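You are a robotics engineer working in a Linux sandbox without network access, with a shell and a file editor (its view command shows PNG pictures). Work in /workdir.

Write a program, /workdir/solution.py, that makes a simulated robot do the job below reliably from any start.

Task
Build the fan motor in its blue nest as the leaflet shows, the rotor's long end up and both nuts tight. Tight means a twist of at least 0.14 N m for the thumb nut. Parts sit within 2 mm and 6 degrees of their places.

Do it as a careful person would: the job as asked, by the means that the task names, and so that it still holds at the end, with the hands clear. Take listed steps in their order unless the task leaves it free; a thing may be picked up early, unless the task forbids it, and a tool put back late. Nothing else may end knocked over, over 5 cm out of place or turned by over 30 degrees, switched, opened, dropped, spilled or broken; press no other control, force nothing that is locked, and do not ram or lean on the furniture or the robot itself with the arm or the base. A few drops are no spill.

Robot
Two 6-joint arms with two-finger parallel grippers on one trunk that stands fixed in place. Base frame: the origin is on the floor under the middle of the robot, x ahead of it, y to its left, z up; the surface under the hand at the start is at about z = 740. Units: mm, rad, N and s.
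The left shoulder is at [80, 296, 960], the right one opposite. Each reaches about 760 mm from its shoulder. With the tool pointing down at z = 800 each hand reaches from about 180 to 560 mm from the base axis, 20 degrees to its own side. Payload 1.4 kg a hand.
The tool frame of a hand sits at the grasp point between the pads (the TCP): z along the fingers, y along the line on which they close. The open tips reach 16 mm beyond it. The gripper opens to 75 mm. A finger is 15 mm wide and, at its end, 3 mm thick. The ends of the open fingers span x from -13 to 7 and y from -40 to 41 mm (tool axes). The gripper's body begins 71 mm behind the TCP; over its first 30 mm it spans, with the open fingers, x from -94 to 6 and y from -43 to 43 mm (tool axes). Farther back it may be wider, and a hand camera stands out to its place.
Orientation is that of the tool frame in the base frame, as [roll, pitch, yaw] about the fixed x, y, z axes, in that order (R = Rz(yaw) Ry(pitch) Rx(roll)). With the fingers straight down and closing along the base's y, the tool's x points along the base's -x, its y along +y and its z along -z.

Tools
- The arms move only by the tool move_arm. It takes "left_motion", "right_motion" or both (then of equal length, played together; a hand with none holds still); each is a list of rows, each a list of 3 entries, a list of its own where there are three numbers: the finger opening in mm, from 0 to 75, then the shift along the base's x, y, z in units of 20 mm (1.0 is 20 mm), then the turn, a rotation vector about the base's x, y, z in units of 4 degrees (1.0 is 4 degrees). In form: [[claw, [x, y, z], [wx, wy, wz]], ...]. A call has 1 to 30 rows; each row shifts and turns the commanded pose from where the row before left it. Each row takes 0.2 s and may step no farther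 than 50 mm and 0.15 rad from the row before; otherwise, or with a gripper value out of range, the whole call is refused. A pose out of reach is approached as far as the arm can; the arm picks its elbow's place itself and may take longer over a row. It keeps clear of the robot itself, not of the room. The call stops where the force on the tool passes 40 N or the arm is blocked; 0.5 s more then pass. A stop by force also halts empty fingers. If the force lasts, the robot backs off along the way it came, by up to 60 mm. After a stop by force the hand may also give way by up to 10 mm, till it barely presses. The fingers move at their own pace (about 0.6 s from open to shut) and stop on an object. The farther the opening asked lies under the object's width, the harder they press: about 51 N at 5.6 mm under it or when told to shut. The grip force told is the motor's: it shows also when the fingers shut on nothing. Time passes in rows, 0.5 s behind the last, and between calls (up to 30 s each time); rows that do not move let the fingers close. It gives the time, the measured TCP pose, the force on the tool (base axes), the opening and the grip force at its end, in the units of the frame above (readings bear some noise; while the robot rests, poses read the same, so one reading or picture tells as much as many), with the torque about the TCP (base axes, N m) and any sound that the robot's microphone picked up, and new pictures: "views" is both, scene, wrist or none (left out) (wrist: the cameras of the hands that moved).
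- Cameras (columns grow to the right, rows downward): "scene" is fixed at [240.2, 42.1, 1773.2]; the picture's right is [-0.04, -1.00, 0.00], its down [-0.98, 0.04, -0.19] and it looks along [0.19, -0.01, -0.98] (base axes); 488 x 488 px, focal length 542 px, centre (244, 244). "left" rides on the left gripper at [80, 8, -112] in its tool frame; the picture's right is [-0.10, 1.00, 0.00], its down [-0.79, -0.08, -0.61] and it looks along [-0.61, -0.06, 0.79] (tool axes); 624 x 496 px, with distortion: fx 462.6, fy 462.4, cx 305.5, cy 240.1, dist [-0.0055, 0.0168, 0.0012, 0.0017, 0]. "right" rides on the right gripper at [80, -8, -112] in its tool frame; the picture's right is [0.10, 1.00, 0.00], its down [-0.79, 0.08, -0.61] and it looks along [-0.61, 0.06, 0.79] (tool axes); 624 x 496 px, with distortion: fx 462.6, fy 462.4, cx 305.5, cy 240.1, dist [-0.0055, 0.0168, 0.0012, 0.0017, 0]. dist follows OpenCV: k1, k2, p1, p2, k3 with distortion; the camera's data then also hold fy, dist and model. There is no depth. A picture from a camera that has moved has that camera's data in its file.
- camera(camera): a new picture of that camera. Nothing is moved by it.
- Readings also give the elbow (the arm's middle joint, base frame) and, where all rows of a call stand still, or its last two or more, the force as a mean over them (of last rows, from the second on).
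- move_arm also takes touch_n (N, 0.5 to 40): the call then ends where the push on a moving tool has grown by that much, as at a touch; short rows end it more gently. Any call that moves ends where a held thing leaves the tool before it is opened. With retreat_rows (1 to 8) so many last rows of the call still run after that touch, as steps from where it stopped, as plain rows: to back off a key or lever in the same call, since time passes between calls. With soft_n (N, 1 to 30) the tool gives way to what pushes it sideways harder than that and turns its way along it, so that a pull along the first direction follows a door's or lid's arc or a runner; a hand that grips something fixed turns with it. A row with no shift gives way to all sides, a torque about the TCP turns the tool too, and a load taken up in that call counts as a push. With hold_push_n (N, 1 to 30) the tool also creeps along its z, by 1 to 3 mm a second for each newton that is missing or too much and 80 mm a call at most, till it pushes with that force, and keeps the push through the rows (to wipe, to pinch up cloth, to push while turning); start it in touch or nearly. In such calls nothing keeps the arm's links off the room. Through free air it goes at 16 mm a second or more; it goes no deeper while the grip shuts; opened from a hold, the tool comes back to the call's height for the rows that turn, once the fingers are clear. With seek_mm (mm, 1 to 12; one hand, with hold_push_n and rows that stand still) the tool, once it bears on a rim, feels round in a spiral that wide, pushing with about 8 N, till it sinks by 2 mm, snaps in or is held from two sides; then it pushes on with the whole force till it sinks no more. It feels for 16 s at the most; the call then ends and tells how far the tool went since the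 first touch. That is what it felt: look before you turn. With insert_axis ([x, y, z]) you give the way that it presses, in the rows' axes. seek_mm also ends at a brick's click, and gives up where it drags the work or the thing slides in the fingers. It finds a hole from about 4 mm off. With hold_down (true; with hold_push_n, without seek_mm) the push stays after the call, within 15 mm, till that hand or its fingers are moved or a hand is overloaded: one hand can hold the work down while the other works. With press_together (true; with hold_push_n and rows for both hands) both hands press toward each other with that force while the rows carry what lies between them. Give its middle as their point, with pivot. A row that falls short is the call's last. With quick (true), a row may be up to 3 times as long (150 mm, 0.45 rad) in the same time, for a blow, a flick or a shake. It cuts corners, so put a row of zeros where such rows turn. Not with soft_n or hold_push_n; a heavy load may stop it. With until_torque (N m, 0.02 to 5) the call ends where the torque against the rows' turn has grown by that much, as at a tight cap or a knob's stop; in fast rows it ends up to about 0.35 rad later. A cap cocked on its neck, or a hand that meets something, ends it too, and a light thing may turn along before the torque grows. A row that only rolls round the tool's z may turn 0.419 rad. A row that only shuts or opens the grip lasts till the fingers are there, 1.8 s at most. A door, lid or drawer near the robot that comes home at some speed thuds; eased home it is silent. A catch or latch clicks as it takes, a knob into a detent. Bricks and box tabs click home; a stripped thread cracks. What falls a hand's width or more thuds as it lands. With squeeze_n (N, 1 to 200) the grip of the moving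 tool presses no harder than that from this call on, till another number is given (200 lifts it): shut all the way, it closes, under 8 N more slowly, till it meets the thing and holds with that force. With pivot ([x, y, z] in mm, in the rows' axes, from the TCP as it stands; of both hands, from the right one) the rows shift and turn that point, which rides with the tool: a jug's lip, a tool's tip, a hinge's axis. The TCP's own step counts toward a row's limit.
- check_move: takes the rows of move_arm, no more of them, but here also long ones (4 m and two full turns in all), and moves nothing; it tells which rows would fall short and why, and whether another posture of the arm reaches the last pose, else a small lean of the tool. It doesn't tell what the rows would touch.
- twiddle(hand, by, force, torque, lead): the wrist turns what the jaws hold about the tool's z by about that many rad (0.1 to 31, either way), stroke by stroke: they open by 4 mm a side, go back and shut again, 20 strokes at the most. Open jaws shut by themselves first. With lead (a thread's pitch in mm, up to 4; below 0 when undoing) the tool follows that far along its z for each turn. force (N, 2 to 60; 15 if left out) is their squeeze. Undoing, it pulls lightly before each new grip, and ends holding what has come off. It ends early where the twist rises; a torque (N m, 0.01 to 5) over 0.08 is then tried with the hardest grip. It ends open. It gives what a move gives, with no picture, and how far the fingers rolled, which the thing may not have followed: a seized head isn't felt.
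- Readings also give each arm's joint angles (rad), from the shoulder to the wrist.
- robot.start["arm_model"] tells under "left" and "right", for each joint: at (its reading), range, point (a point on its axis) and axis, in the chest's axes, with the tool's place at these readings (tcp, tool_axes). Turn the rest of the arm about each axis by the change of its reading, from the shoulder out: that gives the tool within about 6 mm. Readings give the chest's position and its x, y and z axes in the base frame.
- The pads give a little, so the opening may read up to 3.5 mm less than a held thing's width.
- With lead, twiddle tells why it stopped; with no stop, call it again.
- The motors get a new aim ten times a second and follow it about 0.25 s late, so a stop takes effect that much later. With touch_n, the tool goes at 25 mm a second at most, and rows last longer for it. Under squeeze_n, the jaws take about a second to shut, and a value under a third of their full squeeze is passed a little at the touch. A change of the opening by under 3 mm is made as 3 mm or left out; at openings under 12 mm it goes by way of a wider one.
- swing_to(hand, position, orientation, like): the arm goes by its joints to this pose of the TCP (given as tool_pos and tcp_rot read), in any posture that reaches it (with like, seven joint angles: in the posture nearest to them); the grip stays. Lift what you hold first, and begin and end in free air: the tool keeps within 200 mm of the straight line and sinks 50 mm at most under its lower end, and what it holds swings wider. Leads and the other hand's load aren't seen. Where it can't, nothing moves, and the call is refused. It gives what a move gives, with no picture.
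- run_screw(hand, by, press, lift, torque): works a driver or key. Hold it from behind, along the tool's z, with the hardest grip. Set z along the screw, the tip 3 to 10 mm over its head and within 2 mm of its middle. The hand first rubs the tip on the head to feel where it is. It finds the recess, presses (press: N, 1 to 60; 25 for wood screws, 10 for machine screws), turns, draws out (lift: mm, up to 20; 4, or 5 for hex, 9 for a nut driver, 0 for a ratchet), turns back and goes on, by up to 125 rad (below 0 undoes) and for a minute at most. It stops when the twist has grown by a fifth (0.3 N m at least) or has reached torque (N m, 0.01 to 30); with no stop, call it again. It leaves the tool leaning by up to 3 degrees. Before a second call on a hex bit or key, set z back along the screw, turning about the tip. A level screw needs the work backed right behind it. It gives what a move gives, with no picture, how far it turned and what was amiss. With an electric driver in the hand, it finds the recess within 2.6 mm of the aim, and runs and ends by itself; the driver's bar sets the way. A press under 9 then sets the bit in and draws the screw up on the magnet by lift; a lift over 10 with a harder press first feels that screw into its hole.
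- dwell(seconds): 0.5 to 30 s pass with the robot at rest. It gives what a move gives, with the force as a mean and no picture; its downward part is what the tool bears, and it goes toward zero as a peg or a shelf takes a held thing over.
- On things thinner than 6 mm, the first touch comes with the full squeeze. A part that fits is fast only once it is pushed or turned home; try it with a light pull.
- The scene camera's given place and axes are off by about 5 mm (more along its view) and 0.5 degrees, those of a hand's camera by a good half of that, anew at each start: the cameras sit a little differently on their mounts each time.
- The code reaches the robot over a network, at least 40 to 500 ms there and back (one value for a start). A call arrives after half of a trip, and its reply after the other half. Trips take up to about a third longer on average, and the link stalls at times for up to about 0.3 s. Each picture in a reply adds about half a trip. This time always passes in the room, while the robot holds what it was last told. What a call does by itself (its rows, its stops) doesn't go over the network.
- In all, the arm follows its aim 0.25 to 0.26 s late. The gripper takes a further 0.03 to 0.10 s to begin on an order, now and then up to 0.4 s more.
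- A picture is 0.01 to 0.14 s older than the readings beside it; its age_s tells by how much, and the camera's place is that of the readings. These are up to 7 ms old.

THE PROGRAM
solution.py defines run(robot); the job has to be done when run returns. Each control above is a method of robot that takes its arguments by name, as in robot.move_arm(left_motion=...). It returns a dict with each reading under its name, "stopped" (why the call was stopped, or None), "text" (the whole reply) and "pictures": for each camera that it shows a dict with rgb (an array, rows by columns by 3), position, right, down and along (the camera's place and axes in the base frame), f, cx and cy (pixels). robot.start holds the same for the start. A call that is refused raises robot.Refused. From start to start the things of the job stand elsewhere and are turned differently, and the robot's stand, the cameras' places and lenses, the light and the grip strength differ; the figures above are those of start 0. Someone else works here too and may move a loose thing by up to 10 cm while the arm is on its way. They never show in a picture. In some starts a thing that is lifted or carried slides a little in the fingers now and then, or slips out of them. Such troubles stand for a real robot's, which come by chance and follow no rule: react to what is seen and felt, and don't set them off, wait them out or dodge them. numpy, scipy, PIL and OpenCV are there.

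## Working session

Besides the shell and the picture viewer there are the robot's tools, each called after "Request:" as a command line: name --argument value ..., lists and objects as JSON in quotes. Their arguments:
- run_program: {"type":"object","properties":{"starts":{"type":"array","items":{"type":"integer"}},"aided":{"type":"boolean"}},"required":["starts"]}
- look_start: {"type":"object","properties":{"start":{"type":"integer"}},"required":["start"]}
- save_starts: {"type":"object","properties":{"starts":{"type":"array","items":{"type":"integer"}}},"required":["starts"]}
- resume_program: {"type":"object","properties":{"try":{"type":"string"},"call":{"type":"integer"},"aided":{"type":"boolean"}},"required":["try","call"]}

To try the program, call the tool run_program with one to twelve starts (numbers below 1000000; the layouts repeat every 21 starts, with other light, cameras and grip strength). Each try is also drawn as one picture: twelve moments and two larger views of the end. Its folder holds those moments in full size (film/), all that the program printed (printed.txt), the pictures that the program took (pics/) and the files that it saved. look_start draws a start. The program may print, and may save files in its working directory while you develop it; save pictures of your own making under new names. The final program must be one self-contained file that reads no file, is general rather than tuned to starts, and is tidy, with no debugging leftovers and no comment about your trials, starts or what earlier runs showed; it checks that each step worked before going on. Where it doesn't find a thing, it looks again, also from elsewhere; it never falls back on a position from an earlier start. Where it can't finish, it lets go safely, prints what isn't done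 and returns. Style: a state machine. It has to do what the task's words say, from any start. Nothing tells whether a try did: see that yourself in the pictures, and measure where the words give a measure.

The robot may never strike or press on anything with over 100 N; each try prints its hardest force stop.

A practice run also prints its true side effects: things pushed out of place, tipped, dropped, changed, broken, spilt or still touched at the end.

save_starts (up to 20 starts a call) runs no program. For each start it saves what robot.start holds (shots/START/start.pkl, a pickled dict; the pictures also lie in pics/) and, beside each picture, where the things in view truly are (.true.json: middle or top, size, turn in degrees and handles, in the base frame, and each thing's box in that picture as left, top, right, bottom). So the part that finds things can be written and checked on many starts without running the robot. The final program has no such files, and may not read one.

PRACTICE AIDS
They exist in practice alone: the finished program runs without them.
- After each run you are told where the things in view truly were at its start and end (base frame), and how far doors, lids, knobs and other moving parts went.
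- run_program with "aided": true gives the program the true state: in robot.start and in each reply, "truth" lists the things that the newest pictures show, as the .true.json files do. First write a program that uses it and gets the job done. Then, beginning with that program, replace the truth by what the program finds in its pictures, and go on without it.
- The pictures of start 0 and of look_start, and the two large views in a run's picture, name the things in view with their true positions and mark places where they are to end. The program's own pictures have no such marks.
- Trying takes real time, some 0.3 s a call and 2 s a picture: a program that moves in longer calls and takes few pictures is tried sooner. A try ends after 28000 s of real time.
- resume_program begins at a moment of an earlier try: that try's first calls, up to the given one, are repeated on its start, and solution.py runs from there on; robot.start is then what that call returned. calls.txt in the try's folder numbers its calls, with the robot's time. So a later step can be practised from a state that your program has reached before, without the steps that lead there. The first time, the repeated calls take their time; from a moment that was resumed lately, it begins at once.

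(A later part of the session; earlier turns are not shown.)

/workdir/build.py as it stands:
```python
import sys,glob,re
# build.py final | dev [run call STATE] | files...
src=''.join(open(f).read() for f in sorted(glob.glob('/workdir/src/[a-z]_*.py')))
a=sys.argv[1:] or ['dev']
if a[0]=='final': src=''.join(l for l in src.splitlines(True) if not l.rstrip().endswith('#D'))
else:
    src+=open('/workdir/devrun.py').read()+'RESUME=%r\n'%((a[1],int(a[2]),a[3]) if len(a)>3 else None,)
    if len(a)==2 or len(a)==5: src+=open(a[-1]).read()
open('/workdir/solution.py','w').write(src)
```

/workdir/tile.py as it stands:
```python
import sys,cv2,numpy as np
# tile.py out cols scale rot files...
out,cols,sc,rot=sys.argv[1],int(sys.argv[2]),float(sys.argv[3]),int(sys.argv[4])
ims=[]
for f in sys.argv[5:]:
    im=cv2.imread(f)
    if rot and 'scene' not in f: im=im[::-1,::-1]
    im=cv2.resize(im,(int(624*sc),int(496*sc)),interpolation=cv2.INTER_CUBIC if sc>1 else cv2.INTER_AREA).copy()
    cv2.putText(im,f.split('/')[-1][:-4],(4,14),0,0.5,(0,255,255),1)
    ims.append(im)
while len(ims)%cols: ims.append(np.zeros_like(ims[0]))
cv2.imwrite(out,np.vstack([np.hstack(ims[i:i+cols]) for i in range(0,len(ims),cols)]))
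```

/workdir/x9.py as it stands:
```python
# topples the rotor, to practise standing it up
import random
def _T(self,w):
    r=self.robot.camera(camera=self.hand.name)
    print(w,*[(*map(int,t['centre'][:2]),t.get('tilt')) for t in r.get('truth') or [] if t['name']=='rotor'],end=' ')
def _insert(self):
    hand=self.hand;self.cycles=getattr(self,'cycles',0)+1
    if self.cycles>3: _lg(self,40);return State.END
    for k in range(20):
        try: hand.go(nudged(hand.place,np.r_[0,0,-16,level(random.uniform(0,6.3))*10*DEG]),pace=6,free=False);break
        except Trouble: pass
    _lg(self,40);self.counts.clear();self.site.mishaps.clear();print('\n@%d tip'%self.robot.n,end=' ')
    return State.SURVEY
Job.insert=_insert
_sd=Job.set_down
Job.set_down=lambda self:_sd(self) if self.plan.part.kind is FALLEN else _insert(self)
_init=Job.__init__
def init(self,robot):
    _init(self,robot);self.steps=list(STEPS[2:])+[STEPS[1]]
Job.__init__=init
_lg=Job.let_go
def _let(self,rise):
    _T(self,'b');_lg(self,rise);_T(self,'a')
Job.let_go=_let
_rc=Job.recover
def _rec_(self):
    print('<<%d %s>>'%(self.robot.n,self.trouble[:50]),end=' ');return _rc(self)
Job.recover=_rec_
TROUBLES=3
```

```bash
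cd /workdir && cat src/g_site.py src/d_arm.py; cat devrun.py
```

```text
# ---------------------------------------------------------------------------------------------
# The workplace: what stands where, and which grasps and ways are free
# ---------------------------------------------------------------------------------------------

TILTS = np.arange(14, 55, 4) * DEG
MAT_REACH = 540.0  # the mat is taken to be free this far to either side of the nest
OVER_ALL = 115.0  # higher than any part
HOVER = 16.0  # a part comes straight down from this far over the stack
STACK_PLAY = uncertainty([1.0, 1.0, 0.2], [0.25, 0.25, 1.5])  # of the motor in its nest
NUT_CLAW = 30.0
CHART_ERROR = 4.0
RELAY_COST = 12.0


class Plan:
    """How a part is to be moved: the hand's tilt, its headings, and a spot if it goes to the bench."""

    def __init__(self, cost, hand, part, tilt, take, give, spot=None):
        self.cost = cost
        self.hand = hand
        self.part = part
        self.tilt = tilt
        self.take = take
        self.give = give
        self.spot = spot


Strokes = collections.namedtuple("Strokes", "hand tilt headings")


def tilt_cost(tilt):
    return 0.5 * abs(tilt / DEG - 18) + 1.5 * max(0.0, tilt / DEG - 34)


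def crowding(gap):
    return 1.2 * max(0.0, 4.5 - gap) ** 2 if gap > -7 else np.inf


def pressing(top, heading, tilt):
    """The tool's pose at which the fingertips bear on either side of `top`."""
    axes = tool_axes(heading, tilt)
    return pose(top - axes @ [FINGER_FRONT - 1.5, 0, FINGER_END], axes)


def turning(foot, heading, tilt):
    """The tool's pose for turning a nut, with its rim well within the pads."""
    return NUT.grasp(foot - UP - 2 * level(heading), heading, tilt)


class Site:
    """The nest, the stack that is built in it, and the chart of the bench round it."""

    def __init__(self, hands, nest):
        self.hands = hands
        self.nest = self.home = self.stack = nest
        self.built = REAR
        self.chart = None
        self.mishaps = []  # the hands and poses at which the present step went wrong

    def bodies(self, stout=False):
        """The nest and the stack; `stout` allows for a stud or the shaft that is right before the lens."""
        rods = [Prism(solid.half[0] + 3, np.add(solid.z, 3), solid.centre)
                for solid in self.built.solids if stout and solid.half[0] < 4]
        return [(NEST, self.nest), (self.built, self.stack)] + [(Shape(rods), self.stack)] * stout

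    def other(self, hand):
        return self.hands[hand is self.hands[0]]

    def seat(self, step, height):
        return self.stack @ pose([*step.centre, height])

    def top(self):
        return max(solid.z[1] for solid in self.built.solids)

    # ----- looking

    def attend(self, hand):
        hand.attend(self.stack, STACK_PLAY)

    def observe(self, hand, cover=(), kept=0.94, needed=True):
        """Corrects the hand's pose, that of the stack and that of the load from one picture."""
        view = hand.view()
        if hand.load:
            hand.load.check(view, self.bodies())
            cover = [*cover, (hand.load.kind.shape, hand.load.place)]
        hand.loosen(self.home, STACK_PLAY, kept)
        hand.track(view, NEST, self.nest, [*cover, (self.built, hand.subject)], 0.78)
        if not hand.track(view, self.built, None, [*cover, (NEST, self.nest)], 0.62) and needed:
            raise Trouble("the motor does not show as expected")
        self.stack = hand.subject
        return view

    # ----- room

    def clearance(self, points, but=None):
        """How far the points keep from all things `but` the charted part by which they are placed."""
        gap = self.chart.clearance(points, but) - CHART_ERROR if self.chart else np.inf
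        near = points[np.linalg.norm(points - self.nest[:3, 3] - 50 * UP, axis=1) < 120]
        if len(near):
            to_nest = min(shape.distance(apply(inverse(place), near)) for shape, place in self.bodies())
            gap = min(gap, to_nest - CHART_ERROR * (but is not None))
        return gap

    def gaps(self, tool, claw, but=None):
        """How far the gripper keeps from things at large, and from the studs and the shaft."""
        rods = self.built.rods()
        local = apply(inverse(tool) @ self.stack, rods[:, :3])
        return (self.clearance(apply(tool, gripper_points(claw)), but),
                min((solid.distance(local) - rods[:, 3]).min() for solid in gripper_shape(claw, 1, 0).solids))

    def strain(self, hand, target, bend=0.7):
        """The cost of a pose: the arm should be well bent, over the mat, away from the other arm and untroubled."""
        joints = hand.reach(target, bend)
        if joints is None:
            return np.inf
        own, other = hand.spheres(joints), self.other(hand).spheres(self.other(hand).joints)
        apart = np.linalg.norm(own[:, None, :3] - other[:, :3], axis=2) - own[:, 3:] - other[:, 3]
        if apart.min() < 0 or np.abs(own[-len(HAND_BALLS):, 1] - self.nest[1, 3]).max() > MAT_REACH:
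            return np.inf
        alike = [difference(target, place) for tried, place in self.mishaps if tried is hand]
        return (50 * max(0.0, 1.2 - joints[2]) ** 2
                + sum(10 * math.exp(-16 * step[3:] @ step[3:]) for step in alike if math.hypot(*step[:2]) < 25))

    def route(self, hand, target):
        """Readings for a way up, across and down to `target`, no higher than is needed."""
        points, end = gripper_points(hand.opening)[::3], hand.nearest(target)
        if hand.load:
            points = np.vstack([points, apply(hand.load.held, hand.load.kind.underside())])
        for height in (40, 65, 90, 125, 150, 180):
            ends = [hand.nearest(shifted(place, UP * max(0, BENCH + height - apply(place, points)[:, 2].min())))
                    for place in (hand.place, target)]
            swept = np.vstack([apply(hand.model(joints)[0], points) for joints in np.linspace(*ends, 24)])
            lowest = swept[:, 2].min() - BENCH
            if lowest > OVER_ALL or hand.load and lowest > 25 and self.clearance(swept) > 13:
                break
        return [*ends, end]

    # ----- plans

    def best_heading(self, hand, kind, place, tilt, rise, crowd):
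        """The cheapest heading at which to hold a part that is at `place`, as (cost, heading)."""
        foot = place[:3, 3]
        bearing, best = hand.bearing_of(foot)[0], (np.inf, None)
        if hand.reach(kind.grasp(foot, bearing, tilt)) is None:
            return best
        pitch = kind.facets or 7.5 * DEG
        for swing in sorted(wrap(yaw_of(place) - bearing, pitch) + np.arange(-9, 10) * pitch, key=abs):
            cost, grasp = 0.15 * abs(swing) / DEG, kind.grasp(foot, bearing + swing, tilt)
            if cost >= best[0] or abs(swing) > max(66 * DEG, 0.55 * pitch):
                break
            cost += crowd(grasp)
            if cost < best[0]:
                cost += self.strain(hand, grasp)
            if cost < best[0] and self.strain(hand, shifted(grasp, rise * UP), 0.62) < np.inf:
                best = cost, bearing + swing
        return best

    def taking(self, hand, part, tilt):
        def crowd(grasp):
            under_camera = apply(grasp, CAMERA_BODY[:3])[2] - CAMERA_BODY[3] - BENCH
            return sum(map(crowding, [under_camera - 2, *self.gaps(grasp, part.kind.claw, part)]))

        return self.best_heading(hand, part.kind, part.place, tilt, 30, crowd)

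    def giving(self, hand, step, tilt):
        kind = step.kind

        def crowd(grasp):
            gaps = [self.gaps(grasp, claw) for claw in (kind.width - 1, kind.release_claw())]
            if kind is not NUT:
                top = self.seat(step, step.seat + kind.face)[:3, 3]
                gaps.append((np.inf, self.gaps(pressing(top, heading_of(grasp), tilt), step.span)[1] + 1.5))
            return sum(map(crowding, np.min(gaps, axis=0)))

        return self.best_heading(hand, kind, self.seat(step, step.rest), tilt, self.top() + HOVER - step.rest, crowd)

    def plan(self, step, parts, may_relay):
        """The cheapest way to bring one of the parts to its seat; it may have to be set down elsewhere first."""
        ways = [(hand, tilt, tilt_cost(tilt), *self.giving(hand, step, tilt)) for hand in self.hands for tilt in TILTS]
        takes = {(hand, tilt, part): self.taking(hand, part, tilt)
                 for hand, tilt, part in itertools.product(self.hands, TILTS, parts)}
        plans = [Plan(base + giving + takes[hand, tilt, part][0], hand, part, tilt, takes[hand, tilt, part][1], give)
                 for hand, tilt, base, giving, give in ways for part in parts if part.kind is step.kind]
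        finisher, _, base, giving, _ = min(ways, key=lambda way: way[2] + way[3])
        (hand, tilt, part), (taking, take) = min(takes.items(), key=lambda item: tilt_cost(item[0][1]) + item[1][0])
        relayed = tilt_cost(tilt) / 2 + taking + base + giving + RELAY_COST * (2 if step.kind is ROTOR else 1)
        if all(may_relay and relayed < plan.cost for plan in plans):
            spot = self.free_spot(hand, finisher, part, tilt)
            plans += [Plan(relayed, hand, part, tilt, take, *spot)] if spot else []
        return min((plan for plan in plans if plan.cost < np.inf), key=lambda plan: plan.cost, default=None)

    def free_spot(self, hand, finisher, part, tilt):
        """A heading and a bare place on the mat where one hand can leave a part for the next."""
        bare = cv2.distanceTransform(self.chart.bare.astype(np.uint8), cv2.DIST_L2, 3) * CELL
        spots = on_bench(list(itertools.product(range(50, 200, 10), range(10, GRID_SIZE[1], 10))))
        spots = spots[bare[tuple(cells_of(spots).T[::-1])] > part.kind.radius + 25]
        spots = sorted(spots, key=lambda spot: sum(abs(arm.bearing_of(spot)[1] - 440) for arm in (hand, finisher))
                       + 0.15 * np.linalg.norm(spot - part.foot))
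        for spot in spots[:120]:
            heading = hand.bearing_of(spot)[0]
            grasp = part.kind.grasp(spot, heading, tilt)
            if (self.clearance(spot[None]) > part.kind.radius + 35
                    and min(self.gaps(grasp, part.kind.claw, part)) > 8 and self.strain(hand, grasp) < np.inf):
                return heading, spot
        return None

    def strokes(self, step):
        """The hand, its tilt and the headings, first to last, for turning a nut on its stud."""
        foot, best = self.seat(step, step.seat)[:3, 3], (np.inf, None)
        for hand, tilt in itertools.product(self.hands, TILTS):
            headings = hand.bearing_of(foot)[0] + np.arange(66, -67, -6) * DEG
            strains = {}
            for heading in headings:
                grasp = turning(foot, heading, tilt)
                roomy = min(*self.gaps(grasp, NUT.width), *self.gaps(grasp, NUT_CLAW)) > 3
                strains[heading] = self.strain(hand, grasp) if roomy else np.inf
            for is_free, run in itertools.groupby(headings, key=lambda heading: strains[heading] < np.inf):
                run = list(run)
                cost = tilt_cost(tilt) + 500 / len(run) + np.mean([strains[heading] for heading in run])
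                if is_free and len(run) > 6 and cost < best[0]:
                    best = cost, Strokes(hand, tilt, run)
        return best[1]


# ---------------------------------------------------------------------------------------------
# Arm kinematics
# ---------------------------------------------------------------------------------------------


class Chain:
    """The six joints of one arm, from the model that the robot gives."""

    def __init__(self, start, name):
        model = start["arm_model"][name]
        chest = pose(start["chest position"], Rotation.from_matrix(np.array(start["chest axes"]).T).as_matrix())
        self.used = [i for i, axis in enumerate(model["axis"]) if np.linalg.norm(axis) > 0.5]
        self.zero = np.array(model["at"])[self.used]
        self.limits = np.array(model["range"])[self.used]
        self.points = apply(chest, np.array(model["point"])[self.used])
        self.axes = unit(np.array(model["axis"])[self.used] @ chest[:3, :3].T)
        self.tool = chest @ pose(model["tcp"], Rotation.from_matrix(np.array(model["tool_axes"]).T).as_matrix())

    def frames(self, joints):
        """The tool's pose, and a point on each joint's axis and its direction."""
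        moved, points, axes = np.eye(4), [], []
        for point, axis, angle in zip(self.points, self.axes, joints - self.zero):
            points.append(apply(moved, point))
            axes.append(moved[:3, :3] @ axis)
            rotation = turn(axis * angle)
            moved = moved @ pose(point - rotation @ point, rotation)
        return moved @ self.tool, np.array(points), np.array(axes)

    def forward(self, joints):
        return self.frames(joints)[0]

    def jacobian(self, joints):
        tool, points, axes = self.frames(joints)
        return np.vstack([np.cross(axes, tool[:3, 3] - points).T, axes.T])

    def guess(self, target):
        """Joint angles, elbow up, from which to search for a pose with the fingers down or outward."""
        way = apply(target, [-43, 0, -167]) - self.points[0]
        heading = math.atan2(way[1], way[0])
        local = turn(-UP * heading) @ target[:3, :3]
        pitch = math.atan2(local[0, 2], -local[2, 2])
        bend = 2 * math.acos(min(0.95, math.hypot(*way[:2]) / 540))
        return np.array([heading * self.axes[0][2], 1.5 - bend / 1.6, bend, 1.5 - pitch - bend / 2.7, 1.57, 0.0])

    def solve(self, target, joints, steps=25):
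        """Joint angles for a tool pose, starting from `joints`, and what is missed (mm)."""
        weights = np.r_[np.ones(3), np.ones(3) * 200]
        joints = np.array(joints, float)
        for _ in range(steps):
            tool, points, axes = self.frames(joints)
            miss = difference(target, tool) * weights
            if np.linalg.norm(miss) < 0.01:
                break
            jacobian = np.vstack([np.cross(axes, tool[:3, 3] - points).T, 200 * axes.T])
            step = np.linalg.solve(jacobian.T @ jacobian + 9 * np.eye(6), jacobian.T @ miss)
            joints = np.clip(joints + step * min(1, 0.4 / (np.abs(step).max() + 1e-12)), *self.limits.T)
        return joints, float(np.linalg.norm(miss))


# ---- development harness
import pickle,time,os,io,sys
np.set_printoptions(precision=2,suppress=True,linewidth=250)
D6=np.array([1,1,1,1/DEG,1/DEG,1/DEG])
_log=None
def trace(*a,**k):
    global _log
    if _log is None: _log=open('log.txt','w')
    print(*a,**k,file=_log,flush=True)
_rec=None
def record(what,h,**k):
    global _rec
    if _rec is None: _rec=open('rec.pkl','wb')
    if 'fit' in k:
        f=k.pop('fit');k.update(place=f.place,information=f.information,agreement=f.agreement,step=f.step,loose=bool(f.slopes[0,36]),errors=h.errors.copy())
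    r=h.reply
    pickle.dump(dict(what=what,n=h.robot.n,hand=h.name,joints=h.joints,slack=h.slack,weight=h.weight,push=h.push,aim=h.aim,command=h.command,read=h.read,tool=h.place,lag=h.lag.values.copy(),
        force=r[h.name+'_ft_force'],torque=r[h.name+'_torque'],opening=h.opening,time=r.get('time_s'),text=r.get('text'),**k),_rec);_rec.flush()
class Counter:
    """Counts calls and pictures, keeps the last truth."""
    def __init__(s,robot,n=0):
        s.robot=robot;s.Refused=robot.Refused;s.start=robot.start;s.n=n;s.pics=0;s.time=0;s.truth=robot.start.get('truth');s.t0=time.time()
    def __getattr__(s,name):
        if name.startswith('__'): raise AttributeError(name)
        def call(**kw):
            r=getattr(s.robot,name)(**kw);s.n+=1;s.pics+=len(r.get('pictures') or {});s.time=r.get('time_s',s.time)
            if r.get('pictures') and r.get('truth'): s.truth=r['truth']
            odd=[l for l in r['text'].split('\n') if not l.startswith(('left','right','chest','time_s','picture','/')) or 'reach' in l]
            if odd: trace('  {',s.n,' | '.join(odd)[:300],'}')
            return r
        return call
class _P(pickle.Pickler):
    def persistent_id(s,o):
        if isinstance(o,Counter): return 'robot'
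        if isinstance(o,type) and globals().get(o.__name__) is o: return 'g:'+o.__name__
        if isinstance(o,State): return 's:'+o.name
        if isinstance(o,Kind): return 'k:%d'%KINDS.index(o)
        if isinstance(o,Step): return 't:%d'%STEPS.index(o)
        if isinstance(o,dict) and 'rgb' in o: return 'none'
def _load(f,robot):
    class U(pickle.Unpickler):
        def persistent_load(s,p):
            if p=='robot': return robot
            if p=='none': return None
            k,v=p.split(':');return {'g':lambda:globals()[v],'s':lambda:State[v],'k':lambda:KINDS[int(v)],'t':lambda:STEPS[int(v)]}[k]()
    return U(open(f,'rb')).load()
def upgrade(job):
    if job.site and not hasattr(job.site,'mishaps'): job.site.mishaps=[]
    for h in job.hands:
        if len(h.lag.doubt)==15: h.lag.doubt=np.pad(h.lag.doubt,(0,3))
    return job
def enter(job,state):
    r=job.robot
    trace(f'\n== {state.name} {job.steps[0].name if job.steps else ""} call {r.n} pics {r.pics} t {r.time} real {time.time()-r.t0:.0f}')
    if state in (State.NEXT_STEP,State.RECOVER,State.FINISH) and r.truth: trace('  truth',[(t['name'][:9],*t['centre'][:2],t['foot_top_z'][0]-740,t.get('tilt')) for t in r.truth if 'leaflet' not in t['name']])
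    if KEEP and state not in (State.FIND_NEST,State.CALIBRATE):
        ch=job.site.chart if job.site else None
        if ch: ch.sights=[];ch.room=ch.room.astype(np.float16)
        import gzip
        with gzip.open(f'state_{r.n}_{state.name}.pkl','wb',1) as f: _P(f).dump((job,state))
KEEP=True
def run(robot):
    if RESUME:
        import gzip,glob
        f=glob.glob(f'/workdir/runs/{RESUME[0]}/state_{RESUME[1]}_{RESUME[2]}.pkl')[0];open('/tmp/_s%d.pkl'%os.getpid(),'wb').write(gzip.open(f).read())
        rb=Counter(robot,RESUME[1]);job,state=_load('/tmp/_s%d.pkl'%os.getpid(),rb)
        for h in job.hands: h.reply={**h.reply,'pictures':None}
        upgrade(job).run(state)
    else: Job(Counter(robot)).run()
```

```bash
cd /workdir && python build.py dev x9.py && tail -5 solution.py
```

```text
_rc=Job.recover
def _rec_(self):
    print('<<%d %s>>'%(self.robot.n,self.trouble[:50]),end=' ');return _rc(self)
Job.recover=_rec_
TROUBLES=3
```

Request:
run_program --starts '[21,22,23,24,26,29,33]' --aided true

```text
start 21: the program ran to its end; ended at 134 s after 66 calls; force stops 0; side effects: mo rotor is still touched; picture: runs/068_start21/film.png
truly, at the start (base frame, mm): ball bearing middle [375.0, 290.0, 743.0], turned 59.0 degrees; ball bearing middle [471.0, 242.0, 743.0], turned 153.0 degrees; wound stator middle [564.0, 305.0, 758.0], turned -24.0 degrees; rotor middle [667.0, 159.0, 786.0], turned -28.0 degrees; front motor bracket middle [454.0, -231.0, 752.0], turned 71.0 degrees; thumb nut middle [640.0, 85.0, 746.0], turned -143.0 degrees; thumb nut middle [513.0, -36.0, 746.0], turned 20.0 degrees; rear motor bracket middle [535.0, 90.0, 783.0], turned -90.0 degrees
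truly, at the end (base frame, mm): ball bearing middle [375.0, 290.0, 743.0], turned 59.0 degrees; ball bearing middle [471.0, 242.0, 743.0], turned 153.0 degrees; wound stator middle [564.0, 305.0, 758.0], turned -24.0 degrees; rotor middle [388.0, 95.0, 814.0], turned -45.0 degrees; front motor bracket middle [454.0, -231.0, 752.0], turned 71.0 degrees; thumb nut middle [640.0, 85.0, 746.0], turned -143.0 degrees; thumb nut middle [513.0, -36.0, 746.0], turned 20.0 degrees; rear motor bracket middle [535.0, 90.0, 783.0], turned -90.0 degrees; motor leaflet middle [810.0, 169.0, 873.0], turned -88.0 degrees

@38 tip <<54 a pose is out of the left arm's reach>> <<57 a pose is out of the left arm's reach>> <<60 a pose is out of the left arm's reach>> Not done: rotor, upper bearing, front bracket, first nut, second nut, stator. Last trouble: a pose is out of the left arm's reach.
<<63 a pose is out of the left arm's reach>> The left hand stays where it is: a pose is out of the left arm's reach.

start 22: the program ran to its end; ended at 464 s after 182 calls; force stops 0; side effects: none; picture: runs/068_start22/film.png
truly, at the start (base frame, mm): ball bearing middle [447.0, 117.0, 743.0], turned 10.0 degrees; ball bearing middle [554.0, 414.0, 743.0], turned 34.0 degrees; wound stator middle [650.0, 172.0, 758.0], turned -180.0 degrees; rotor middle [419.0, 237.0, 786.0], turned -60.0 degrees; front motor bracket middle [553.0, -96.0, 752.0], turned 109.0 degrees; thumb nut middle [331.0, 111.0, 746.0], turned -154.0 degrees; thumb nut middle [543.0, -180.0, 746.0], turned -48.0 degrees; rear motor bracket middle [535.0, 190.0, 783.0], turned -90.0 degrees
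truly, at the end (base frame, mm): ball bearing middle [447.0, 117.0, 743.0], turned 10.0 degrees; ball bearing middle [554.0, 414.0, 743.0], turned 34.0 degrees; wound stator middle [650.0, 172.0, 758.0], turned -180.0 degrees; rotor middle [478.0, 422.0, 786.0], turned 34.0 degrees; front motor bracket middle [553.0, -96.0, 752.0], turned 109.0 degrees; thumb nut middle [331.0, 111.0, 746.0], turned -154.0 degrees; thumb nut middle [543.0, -180.0, 746.0], turned -48.0 degrees; rear motor bracket middle [535.0, 190.0, 783.0], turned -90.0 degrees; motor leaflet middle [805.0, 139.0, 873.0], turned -93.0 degrees

@31 tip <<38 the fallen rotor is no longer where it was>> b (500, 305, 3) a (499, 305, 1) 
@89 tip b (498, 344, 1) a (498, 344, 0) 
@136 tip b (481, 423, 0) a (481, 423, 0)

start 23: the program ran to its end; ended at 177 s after 66 calls; force stops 0; side effects: none; picture: runs/068_start23/film.png
truly, at the start (base frame, mm): ball bearing middle [653.0, -1.0, 743.0], turned -92.0 degrees; ball bearing middle [451.0, 244.0, 743.0], turned 97.0 degrees; wound stator middle [550.0, 179.0, 758.0], turned 141.0 degrees; rotor middle [651.0, 152.0, 786.0], turned 0.0 degrees; front motor bracket middle [400.0, -45.0, 752.0], turned 44.0 degrees; thumb nut middle [461.0, 170.0, 746.0], turned -140.0 degrees; thumb nut middle [542.0, -231.0, 746.0], turned 5.0 degrees; rear motor bracket middle [535.0, 40.0, 783.0], turned -90.0 degrees
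truly, at the end (base frame, mm): ball bearing middle [653.0, -1.0, 743.0], turned -92.0 degrees; ball bearing middle [451.0, 244.0, 743.0], turned 97.0 degrees; wound stator middle [550.0, 179.0, 758.0], turned 141.0 degrees; rotor middle [612.0, 176.0, 758.0], turned 46.0 degrees; front motor bracket middle [400.0, -45.0, 752.0], turned 44.0 degrees; thumb nut middle [461.0, 170.0, 746.0], turned -140.0 degrees; thumb nut middle [542.0, -231.0, 746.0], turned 5.0 degrees; rear motor bracket middle [535.0, 40.0, 783.0], turned -90.0 degrees

@31 tip <<37 no hand can bring the rotor to its place>> <<46 no hand can bring the rotor to its place>> <<55 no hand can bring the rotor to its place>> Not done: rotor, upper bearing, front bracket, first nut, second nut, stator. Last trouble: no hand can bring the rotor to its place.
<<64 no hand can bring the rotor to its place>>

start 24: the program ran to its end; ended at 435 s after 177 calls; force stops 0; side effects: none; picture: runs/068_start24/film.png
truly, at the start (base frame, mm): ball bearing middle [472.0, 294.0, 743.0], turned -137.0 degrees; ball bearing middle [496.0, -4.0, 743.0], turned 70.0 degrees; wound stator middle [631.0, 168.0, 758.0], turned -161.0 degrees; rotor middle [515.0, -62.0, 786.0], turned -133.0 degrees; front motor bracket middle [390.0, -64.0, 752.0], turned 76.0 degrees; thumb nut middle [582.0, 289.0, 746.0], turned -27.0 degrees; thumb nut middle [424.0, 184.0, 746.0], turned -149.0 degrees; rear motor bracket middle [535.0, 140.0, 783.0], turned -90.0 degrees
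truly, at the end (base frame, mm): ball bearing middle [472.0, 294.0, 743.0], turned -137.0 degrees; ball bearing middle [496.0, -4.0, 743.0], turned 70.0 degrees; wound stator middle [631.0, 168.0, 758.0], turned -161.0 degrees; rotor middle [428.0, 30.0, 786.0], turned -20.0 degrees; front motor bracket middle [390.0, -64.0, 752.0], turned 76.0 degrees; thumb nut middle [582.0, 289.0, 746.0], turned -27.0 degrees; rear motor bracket middle [535.0, 140.0, 783.0], turned -90.0 degrees; motor leaflet middle [821.0, 89.0, 873.0], turned -90.0 degrees

@33 tip b (430, 30, 0) a (430, 30, 0) 
@82 tip b (448, 70, 0) a (448, 70, 0) 
@131 tip b (432, 29, 1) a (432, 29, 0)

start 26: the program ran to its end; ended at 183 s after 66 calls; force stops 0; side effects: none; picture: runs/068_start26/film.png
truly, at the start (base frame, mm): ball bearing middle [431.0, -84.0, 743.0], turned 134.0 degrees; ball bearing middle [648.0, 218.0, 743.0], turned 31.0 degrees; wound stator middle [393.0, 3.0, 758.0], turned -178.0 degrees; rotor middle [619.0, 61.0, 786.0], turned 45.0 degrees; front motor bracket middle [424.0, -304.0, 752.0], turned -109.0 degrees; thumb nut middle [655.0, -30.0, 746.0], turned -157.0 degrees; thumb nut middle [518.0, -383.0, 746.0], turned 24.0 degrees; rear motor bracket middle [535.0, -10.0, 783.0], turned -90.0 degrees
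truly, at the end (base frame, mm): ball bearing middle [431.0, -84.0, 743.0], turned 134.0 degrees; ball bearing middle [648.0, 218.0, 743.0], turned 31.0 degrees; wound stator middle [393.0, 3.0, 758.0], turned -178.0 degrees; rotor middle [634.0, 22.0, 758.0], turned 16.0 degrees; front motor bracket middle [424.0, -304.0, 752.0], turned -109.0 degrees; thumb nut middle [657.0, -37.0, 746.0], turned -153.0 degrees; thumb nut middle [518.0, -383.0, 746.0], turned 24.0 degrees; rear motor bracket middle [535.0, -10.0, 783.0], turned -90.0 degrees

@31 tip <<37 no hand can bring the rotor to its place>> <<46 no hand can bring the rotor to its place>> <<55 no hand can bring the rotor to its place>> Not done: rotor, upper bearing, front bracket, first nut, second nut, stator. Last trouble: no hand can bring the rotor to its place.
<<64 no hand can bring the rotor to its place>>

start 29: the program ran to its end; ended at 399 s after 180 calls; force stops 0; side effects: none; picture: runs/068_start29/film.png
truly, at the start (base frame, mm): ball bearing middle [688.0, 43.0, 743.0], turned -108.0 degrees; ball bearing middle [368.0, 77.0, 743.0], turned 169.0 degrees; wound stator middle [531.0, 164.0, 758.0], turned 123.0 degrees; rotor middle [414.0, 21.0, 786.0], turned 66.0 degrees; front motor bracket middle [426.0, -86.0, 752.0], turned -178.0 degrees; thumb nut middle [465.0, 79.0, 746.0], turned 5.0 degrees; thumb nut middle [368.0, -227.0, 746.0], turned -146.0 degrees; rear motor bracket middle [535.0, -10.0, 783.0], turned -90.0 degrees
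truly, at the end (base frame, mm): ball bearing middle [688.0, 43.0, 743.0], turned -108.0 degrees; ball bearing middle [368.0, 77.0, 743.0], turned 169.0 degrees; wound stator middle [531.0, 164.0, 758.0], turned 123.0 degrees; rotor middle [359.0, 1.0, 786.0], turned 34.0 degrees; front motor bracket middle [426.0, -86.0, 752.0], turned -178.0 degrees; thumb nut middle [465.0, 79.0, 746.0], turned 5.0 degrees; thumb nut middle [368.0, -227.0, 746.0], turned -146.0 degrees; rear motor bracket middle [535.0, -10.0, 783.0], turned -90.0 degrees

@31 tip b (359, 2, 1) a (359, 1, 0) 
@81 tip b (341, -36, 1) a (341, -35, 1) 
@129 tip b (362, 3, 1) a (362, 3, 0)

start 33: the program ran to its end; ended at 134 s after 64 calls; force stops 0; side effects: mo rotor is still touched; picture: runs/068_start33/film.png
truly, at the start (base frame, mm): ball bearing middle [523.0, -116.0, 743.0], turned -78.0 degrees; ball bearing middle [310.0, 13.0, 743.0], turned 24.0 degrees; wound stator middle [588.0, 111.0, 758.0], turned 162.0 degrees; rotor middle [507.0, -344.0, 786.0], turned 135.0 degrees; front motor bracket middle [355.0, -60.0, 752.0], turned -50.0 degrees; thumb nut middle [404.0, 43.0, 746.0], turned 129.0 degrees; thumb nut middle [380.0, -211.0, 746.0], turned 22.0 degrees; rear motor bracket middle [535.0, -10.0, 783.0], turned -90.0 degrees
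truly, at the end (base frame, mm): ball bearing middle [523.0, -116.0, 743.0], turned -78.0 degrees; ball bearing middle [310.0, 13.0, 743.0], turned 24.0 degrees; wound stator middle [588.0, 111.0, 758.0], turned 162.0 degrees; rotor middle [464.0, -299.0, 812.0], turned 105.0 degrees; front motor bracket middle [355.0, -60.0, 752.0], turned -50.0 degrees; thumb nut middle [404.0, 43.0, 746.0], turned 129.0 degrees; thumb nut middle [380.0, -211.0, 746.0], turned 22.0 degrees; rear motor bracket middle [535.0, -10.0, 783.0], turned -90.0 degrees; motor leaflet middle [780.0, -1.0, 873.0], turned -83.0 degrees

@31 tip <<52 a pose is out of the right arm's reach>> <<55 a pose is out of the right arm's reach>> <<58 a pose is out of the right arm's reach>> Not done: rotor, upper bearing, front bracket, first nut, second nut, stator. Last trouble: a pose is out of the right arm's reach.
<<61 a pose is out of the right arm's reach>> The right hand stays where it is: a pose is out of the right arm's reach.
```

```bash
cd /workdir && cat lg.sh; for r in 068_start21 068_start33; do echo "#### $r"; awk '/RAISE_ROTOR/{f=1} f' runs/$r/log.txt | head -24 | cut -c1-260; grep -n "plan" runs/$r/log.txt | cut -c1-200; done; grep -n "class Fallen" -A45 src/b_shapes.py
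```

```text
#!/bin/bash
# lg.sh run call [lines]: the log from the state that begins at this call
grep -v -E "taken|^  truth|hardest at [0-9]+ N \}|^$" /workdir/runs/$1*/log.txt | awk -v p="call $2 pics" 'index($0,p){f=1} f' | head -${3:-20} | cut -c1-${4:-160} | tr -s ' '
#### 068_start21
== RAISE_ROTOR rotor call 47 pics 31 t 103.9 real 96
 pinch 7.10 7.8 5.7
  closed 7.0 [25.81  0.62 90.51]
 slid [-46.33   0.17   3.02   0.1  -31.12   0.31][h0.75] at [-20.52   0.17  93.53]

== SET_DOWN rotor call 53 pics 32 t 114.9 real 104

TROUBLE SET_DOWN a pose is out of the left arm's reach

== RECOVER rotor call 54 pics 32 t 120.0 real 107
  truth [('ball bear', 375.0, 290.0, 0.0, 0), ('ball bear', 471.0, 242.0, 0.0, 0), ('wound sta', 564.0, 305.0, 0.0, 0), ('rotor', 606.0, 178.0, 8.0, 30), ('front mot', 454.0, -231.0, 0.0, 0), ('thumb nut', 640.0, 85.0, 0.0, 0), ('thumb nut', 513.0, -36.0, 0.0,

== SET_DOWN rotor call 56 pics 32 t 122.2 real 109

TROUBLE SET_DOWN a pose is out of the left arm's reach

== RECOVER rotor call 57 pics 32 t 123.5 real 109
  truth [('ball bear', 375.0, 290.0, 0.0, 0), ('ball bear', 471.0, 242.0, 0.0, 0), ('wound sta', 564.0, 305.0, 0.0, 0), ('rotor', 606.0, 178.0, 8.0, 30), ('front mot', 454.0, -231.0, 0.0, 0), ('thumb nut', 640.0, 85.0, 0.0, 0), ('thumb nut', 513.0, -36.0, 0.0,

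== SET_DOWN rotor call 59 pics 32 t 125.7 real 111

TROUBLE SET_DOWN a pose is out of the left arm's reach

== RECOVER rotor call 60 pics 32 t 127.0 real 111
19:  plan left 13.4 [680.36 168.82 740.  ] [ 34.  -15.  -22.5] None
36:  plan left 72.3 [595.21 167.01 740.  ] [ 18.     3.2  -30.08] [440.  80. 740.]
#### 068_start33
== RAISE_ROTOR rotor call 42 pics 30 t 100.0 real 93
 pinch 7.10 11.0 0.0
 pinch 7.00 7.4 7.8
  closed 7.0 [25.51 -0.14 90.64]
 slid [-46.3   -0.21   2.4    0.21 -29.4   -0.16][h0.76] at [-20.8   -0.21  93.05]

== SET_DOWN rotor call 51 pics 31 t 115.7 real 105

TROUBLE SET_DOWN a pose is out of the right arm's reach

== RECOVER rotor call 52 pics 31 t 119.3 real 108
  truth [('ball bear', 523.0, -116.0, 0.0, 0), ('ball bear', 310.0, 13.0, 0.0, 0), ('wound sta', 588.0, 111.0, 0.0, 0), ('rotor', 498.0, -337.0, 14.0, 29), ('front mot', 355.0, -60.0, 0.0, 0), ('thumb nut', 404.0, 43.0, 0.0, 0), ('thumb nut', 380.0, -211.0, 0.

== SET_DOWN rotor call 54 pics 31 t 121.6 real 109

TROUBLE SET_DOWN a pose is out of the right arm's reach

== RECOVER rotor call 55 pics 31 t 123.0 real 110
  truth [('ball bear', 523.0, -116.0, 0.0, 0), ('ball bear', 310.0, 13.0, 0.0, 0), ('wound sta', 588.0, 111.0, 0.0, 0), ('rotor', 498.0, -337.0, 14.0, 29), ('front mot', 355.0, -60.0, 0.0, 0), ('thumb nut', 404.0, 43.0, 0.0, 0), ('thumb nut', 380.0, -211.0, 0.

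== SET_DOWN rotor call 57 pics 31 t 125.3 real 112

TROUBLE SET_DOWN a pose is out of the right arm's reach

19:  plan right 4.2 [ 498.67 -347.83  740.  ] [22.  -7.5 30. ] None
34:  plan right 34.0 [ 416.32 -380.22  740.  ] [18.   27.9   0.01] [ 500. -300.  740.]
235:class Fallen(Kind):
236-    """The rotor on its side; the signs are those of its body."""
237-
238-    RAISING = np.array([[0, 0, 25], [0, 0, 52], [-28, 0, 64], [-70, 0, 67]])  # the long end's way as it is tipped up
239-
240-    def turns(self, foot):
241-        return [upright(foot + 55 * level(yaw), yaw) for yaw in np.arange(0, 360, 4) * DEG]
242-
243-
244-BEARING = Kind("bearing", bearing_shape(), height=7, radius=11, face=7,
245-               signs=[("red", 5.5, 9.5, 0.25), ("mat", 16, 22, 0.55)],
246-               width=22, hold=2.5, behind=2, weight=0.1)
247-STATOR = Kind("stator", stator_shape(), height=36, radius=39, face=35,
248-              signs=[("copper", 19, 26, 0.3), ("dark", 0, 13, 0.3)],
249-              width=58, hold=11, behind=6, weight=3.0, facets=90 * DEG)
250-ROTOR = Kind("rotor", rotor_shape(), height=93, radius=17.5, face=40,
251-             signs=[("grey", 6, 16, 0.6), ("dark", 17, 26, 0.03), ("mat", 22, 30, 0.3)],
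252-             width=8, hold=58, behind=4, weight=1.7)
253-BRACKET = Kind("front bracket", bracket_shape(), height=24, radius=39, face=20,
254-               signs=[("alloy", 13, 27, 0.6), ("dark", 0, 5, 0.15), ("mat", 44, 52, 0.35)],
255-               width=58, hold=8, behind=5, weight=0.5, facets=90 * DEG)
256-NUT = Kind("thumb nut", nut_shape(), height=12, radius=9, face=12,
257-           signs=[("brass", 3.5, 8.5, 0.55), ("mat", 15, 21, 0.5)],
258-           width=18, hold=4.5, behind=2, weight=0.2)
259-FALLEN = Fallen("fallen rotor", fallen_shape(), height=22, radius=17.5, face=20,
260-                signs=[("grey", 0, 14, 0.4), ("mat", 26, 34, 0.55)],
261-                width=8, hold=9, behind=3, weight=1.7, facets=180 * DEG)
262-KINDS = (STATOR, BRACKET, ROTOR, BEARING, NUT, FALLEN)
263-
264-
265-class Step:
266-    """One step of the leaflet. Heights are those of the part's foot over the nest's.
267-
268-    The part has to be in line at each of its `gates`, and has passed one when it is `through` below it.
269-    From the last gate on it may need a push of up to `force`. The fingers take it down to `rest`, and it
270-    ends at `seat`. Fingertips `span` apart can press on its face.
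271-    """
272-
273-    def __init__(self, name, kind, gates, seat, force, span=0.0, rest=None, through=2.2, centre=(0.0, 0.0)):
274-        self.name = name
275-        self.kind = kind
276-        self.gates = gates
277-        self.seat = seat
278-        self.force = force
279-        self.span = span
280-        self.rest = seat if rest is None else rest
```

```bash
cd /workdir && for r in runs/06[5-8]_start*; do echo "#### $r"; grep -A9 "RAISE_ROTOR" $r/log.txt | grep -E "pinch|closed|slid|at \[" | tr '\n' ' ' | tr -s ' ' | cut -c1-700; echo; done 2>/dev/null | tail -60; cat pp.py
```

```text
#### runs/065_start23

#### runs/065_start24
 pinch 7.10 8.0 0.1 pinch 7.00 7.3 7.4 closed 7.3 [48.31 0.6 79.74] slid [ 8.8 -0.15 -4.62 0.29 7.46 -0.65][h0.93] at [57.11 -0.15 75.13] pinch 7.10 7.3 5.4 closed 7.3 [49.7 -0.73 78.6 ] slid [ 9.53 -0.13 -4.48 -0.26 7.94 0.9 ][h0.91] at [59.23 -0.13 74.12] pinch 7.10 7.3 6.2 closed 7.3 [48.41 -0.09 80.07] slid [ 7.4 0.06 -6.28 0.18 5.64 -0.39][h0.90] at [55.81 0.06 73.78] pinch 7.10 7.0 0.0 pinch 7.00 5.9 0.1 pinch 6.90 6.3 0.0 pinch 6.80 6.6 0.0 pinch 6.70 7.0 0.0 pinch 6.60 5.9 0.0 pinch 6.50 6.3 0.0 pinch 6.40 6.3 0.1 pinch 6.30 6.6 0.0 pinch 7.10 7.3 0.0 pinch 7.00 6.3 0.1 pinch 6.90 7.0 0.0 pinch 6.80 7.7 0.1 pinch 6.70 7.3 0.1 pinch 6.60 6.6 0.0 pinch 6.50 5.6 0.0 pinch 6.40 7.3 0.0 p

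#### runs/065_start25
 pinch 7.10 7.6 2.6 closed 0.0 [57.06 2.99 74.06] 

#### runs/065_start26
 pinch 7.10 7.5 5.8 closed 6.8 [46.45 0.14 79.92] slid [ 6.87 0.35 -4.82 -0.29 5.6 0.39][h0.89] at [53.32 0.35 75.1 ] 

#### runs/065_start27
 pinch 7.10 7.6 6.6 closed 7.6 [46.14 -0.34 78.33] slid [14.04 0.14 -8.14 -0. 11.33 -0.04][h0.90] at [60.18 0.14 70.19] pinch 7.10 7.6 6.1 closed 7.6 [24.94 -1.3 86.94] slid [ 5.49 -0.23 -5.22 -0.26 6.86 0.45][h0.85] at [30.43 -0.23 81.72] pinch 7.10 7.6 4.6 closed 7.0 [24.73 -0.57 87.57] slid [ 8.48 -0.03 -1.79 -0.07 6.14 0.09][h0.88] at [33.21 -0.03 85.78] pinch 7.10 7.6 3.6 closed 7.0 [25.95 -0.04 86.98] slid [ 6.17 0.02 -1.25 -0.02 4.44 0.02][h0.90] at [32.13 0.02 85.73] 

#### runs/065_start29
 pinch 7.10 7.4 6.7 closed 7.5 [57.39 0.21 72.63] slid [ 21.02 -0.26 -30.86 0.16 25.52 0.03][h0.66] at [78.4 -0.26 41.77] pinch 7.10 7.5 4.9 closed 7.2 [34.09 1.19 85.14] slid [ 9.32 -0. -4.86 0.23 7.11 -0.32][h0.93] at [43.4 -0. 80.28] pinch 7.10 7.9 0.1 pinch 7.00 14.0 0.1 pinch 6.90 7.6 3.9 closed 7.0 [45.62 -0.21 79.43] pinch 7.10 7.5 2.3 pinch 7.00 7.3 46.7 pinch 7.10 7.5 6.0 closed 7.5 [22.31 -0.06 87.18] slid [ 35.89 0.12 -18.64 -0.04 27.53 0.26][h0.85] at [58.2 0.12 68.53] pinch 7.10 7.6 7.1 closed 7.5 [43.04 0.59 80.18] slid [ 28.8 0.36 -27.08 -0.21 27.13 -0.09][h0.79] at [71.84 0.36 53.1 ] 

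#### runs/066_start21
 pinch 7.10 7.8 5.3 closed 7.0 [26.06 -1.1 90.17] slid [-35.29 -0.3 -0.28 -0.36 -20.96 -0.63][h0.76] at [-9.23 -0.3 89.89] pinch 7.10 7.8 0.2 pinch 7.00 7.4 7.4 closed 7.4 [25.78 1.05 90.52] slid [-47.66 -0.12 2.96 0.44 -31.33 1.09][h0.72] at [-21.88 -0.12 93.47] 

#### runs/066_start22

#### runs/066_start23
 pinch 7.10 7.6 5.9 closed 7.4 [48.05 2.02 80.43] slid [-19.58 0.83 14.55 0.32 -16.76 0.64][h0.79] at [28.47 0.83 94.98] pinch 7.10 7.6 6.3 closed 7.4 [35.58 -0.85 86.36] slid [21.17 -0.33 -5.76 0.06 15.09 0.36][h0.90] at [56.76 -0.33 80.59] pinch 7.10 7.4 4.7 closed 6.8 [31.92 -0.57 91.64] slid [20.97 -0.25 -9.6 0.07 16.16 0.19][h0.91] at [52.89 -0.25 82.04] pinch 7.10 7.4 5.9 closed 7.4 [25.46 0.02 90.61] slid [-37.98 0.02 3.48 -0. -24.73 -0.08][h0.81] at [-12.51 0.02 94.1 ] 

#### runs/066_start24
 pinch 7.10 7.7 2.2 pinch 7.00 14.0 0.1 pinch 6.90 7.3 8.4 closed 7.3 [41.89 1.86 83.66] slid [16.89 0.28 -8. 0.1 14.86 -1.26][h0.83] at [58.77 0.28 75.66] pinch 7.10 7.3 4.6 closed 6.6 [27.22 0.82 91.85] slid [-5.27 0.11 7.42 0.61 -4.95 0.05][h0.81] at [21.95 0.11 99.27] 

#### runs/066_start25

#### runs/066_start26
 pinch 7.10 7.5 6.0 closed 6.8 [31.91 -0.76 90.74] slid [-26.94 -0.62 6.7 -0.11 -19.64 -0.65][h0.63] at [ 4.97 -0.62 97.43] 

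#### runs/066_start28

#### runs/066_start33
 pinch 7.10 7.4 6.3 closed 6.7 [26.4 1.89 90.71] slid [-36.95 0.79 4.2 0.14 -24.86 1.11][h0.74] at [-10.55 0.79 94.91] pinch 7.10 7.0 44.9 pinch 7.20 7.0 41.9 pinch 7.30 8.2 0.1 pinch 7.20 8.2 0.1 pinch 7.10 7.4 7.6 closed 7.4 [25.8 -1.43 90.17] slid [22.94 -0.24 -4.76 -0.29 16.84 1.02][h0.80] at [48.73 -0.24 85.41] pinch 7.10 7.6 1.7 pinch 7.00 7.0 43.8 pinch 7.10 7.6 7.3 closed 7.4 [25.08 -0.11 90.64] slid [ 39.4 -0.15 -25.93 0.07 32.82 -0.01][h0.76] at [64.48 -0.15 64.71] pinch 7.10 7.4 4.5 closed 6.7 [25.6 0.35 90.96] slid [12.11 -0.04 2.21 0.22 8.49 -0.22][h0.90] at [37.71 -0.04 93.17] pinch 7.10 7.8 3.5 pinch 7.10 8.0 0.0 pinch 7.00 7.4 8.4 closed 7.4 [26.36 -1.52 90.27] slid [-56.59 -

#### runs/067_start115
 pinch 7.10 7.5 2.2 pinch 7.00 7.2 43.5 pinch 7.10 7.5 7.4 pinch 7.10 7.5 7.3 pinch 7.10 7.8 0.5 pinch 7.00 14.0 0.0 pinch 6.90 7.5 9.2 

#### runs/068_start21
 pinch 7.10 7.8 5.7 closed 7.0 [25.81 0.62 90.51] slid [-46.33 0.17 3.02 0.1 -31.12 0.31][h0.75] at [-20.52 0.17 93.53] 

#### runs/068_start22
 pinch 7.10 7.4 3.6 closed 7.0 [50.2 0.94 78.56] slid [ 4.49 -0.28 2.46 0.57 3.81 -0.64][h0.91] at [54.69 -0.28 81.03] slid [ 4.59 0.15 -4.1 -0.01 3.92 -0. ][h0.88] stood [ 2.56 0.39 0.84 -0.06 -0.51 -0. ] pinch 7.10 7.8 3.4 closed 6.8 [29.71 0.21 89.24] slid [13.44 -0.44 -1.57 0.39 9.48 -0.39][h0.89] at [43.15 -0.44 87.67] slid [ 1.33 0.2 -0.67 -0.05 1. 0.03][h0.93] stood [-1.79 -0.06 1.48 0.01 0.21 -0. ] pinch 7.10 7.6 3.7 closed 6.8 [27.06 0.26 90.13] slid [ 7.96 -0.03 -2.37 0.22 5.63 -0.17][h0.89] at [35.02 -0.03 87.75] 

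#### runs/068_start23

#### runs/068_start24
 pinch 7.10 7.7 6.8 closed 7.0 [29.01 0.87 89.47] slid [-2.03 -0.06 3.76 0.52 -0.48 -0.18][h0.92] at [26.98 -0.06 93.23] pinch 7.10 7.3 4.1 closed 7.0 [27. -0.23 90.15] slid [ 6.96 0.07 -1.83 -0.16 4.85 0.12][h0.86] at [33.96 0.07 88.32] pinch 7.10 7.7 3.6 closed 7.0 [27.96 0.86 89.83] slid [ 5.93 0.04 -3.05 0.45 4.51 -0.37][h0.90] at [33.89 0.04 86.78] 

#### runs/068_start26

#### runs/068_start29
 pinch 7.10 7.7 5.1 closed 7.2 [40.3 -0.99 84.63] slid [ 4.12 0.34 1.81 -0.6 4.88 0.59][h0.90] at [44.42 0.34 86.44] slid [ 5.03 0.14 -3.41 -0.11 3.91 0.08][h0.91] stood [-1. -0.9 0.06 -0.37 0.32 0. ] pinch 7.10 7.5 2.9 closed 7.2 [35.9 -0.81 86.76] slid [13.16 0. -5. -0.19 10.46 0.57][h0.86] at [49.06 0. 81.76] slid [ 1.98 0.04 -1.43 -0.07 1.55 0.06][h0.88] stood [ 0.19 0.17 1.72 0.14 -0.06 -0. ] pinch 7.10 7.9 0.1 pinch 7.00 7.6 4.2 closed 7.2 [26.4 -0.26 90.33] slid [ 7.16 0.03 -5.07 -0.11 6.67 0.12][h0.86] at [33.55 0.03 85.27] 

#### runs/068_start33
 pinch 7.10 11.0 0.0 pinch 7.00 7.4 7.8 closed 7.0 [25.51 -0.14 90.64] slid [-46.3 -0.21 2.4 0.21 -29.4 -0.16][h0.76] at [-20.8 -0.21 93.05] 

import sys,glob,os
# pp.py run first last [cols scale] : tiles the pictures first+1..last in the log's count
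def pics(run): return sorted([f for f in glob.glob(f'/workdir/runs/{run}*/pics/*.png') if not os.path.basename(f).startswith('000')],key=lambda f:int(os.path.basename(f).split('_')[0]))
if __name__=='__main__':
    a=sys.argv;P=pics(a[1])[int(a[2]):int(a[3])]
    os.system(f'python /workdir/tile.py /workdir/tmp/a.png {a[4] if len(a)>4 else 3} {a[5] if len(a)>5 else 0.9} 1 '+' '.join(P))
```

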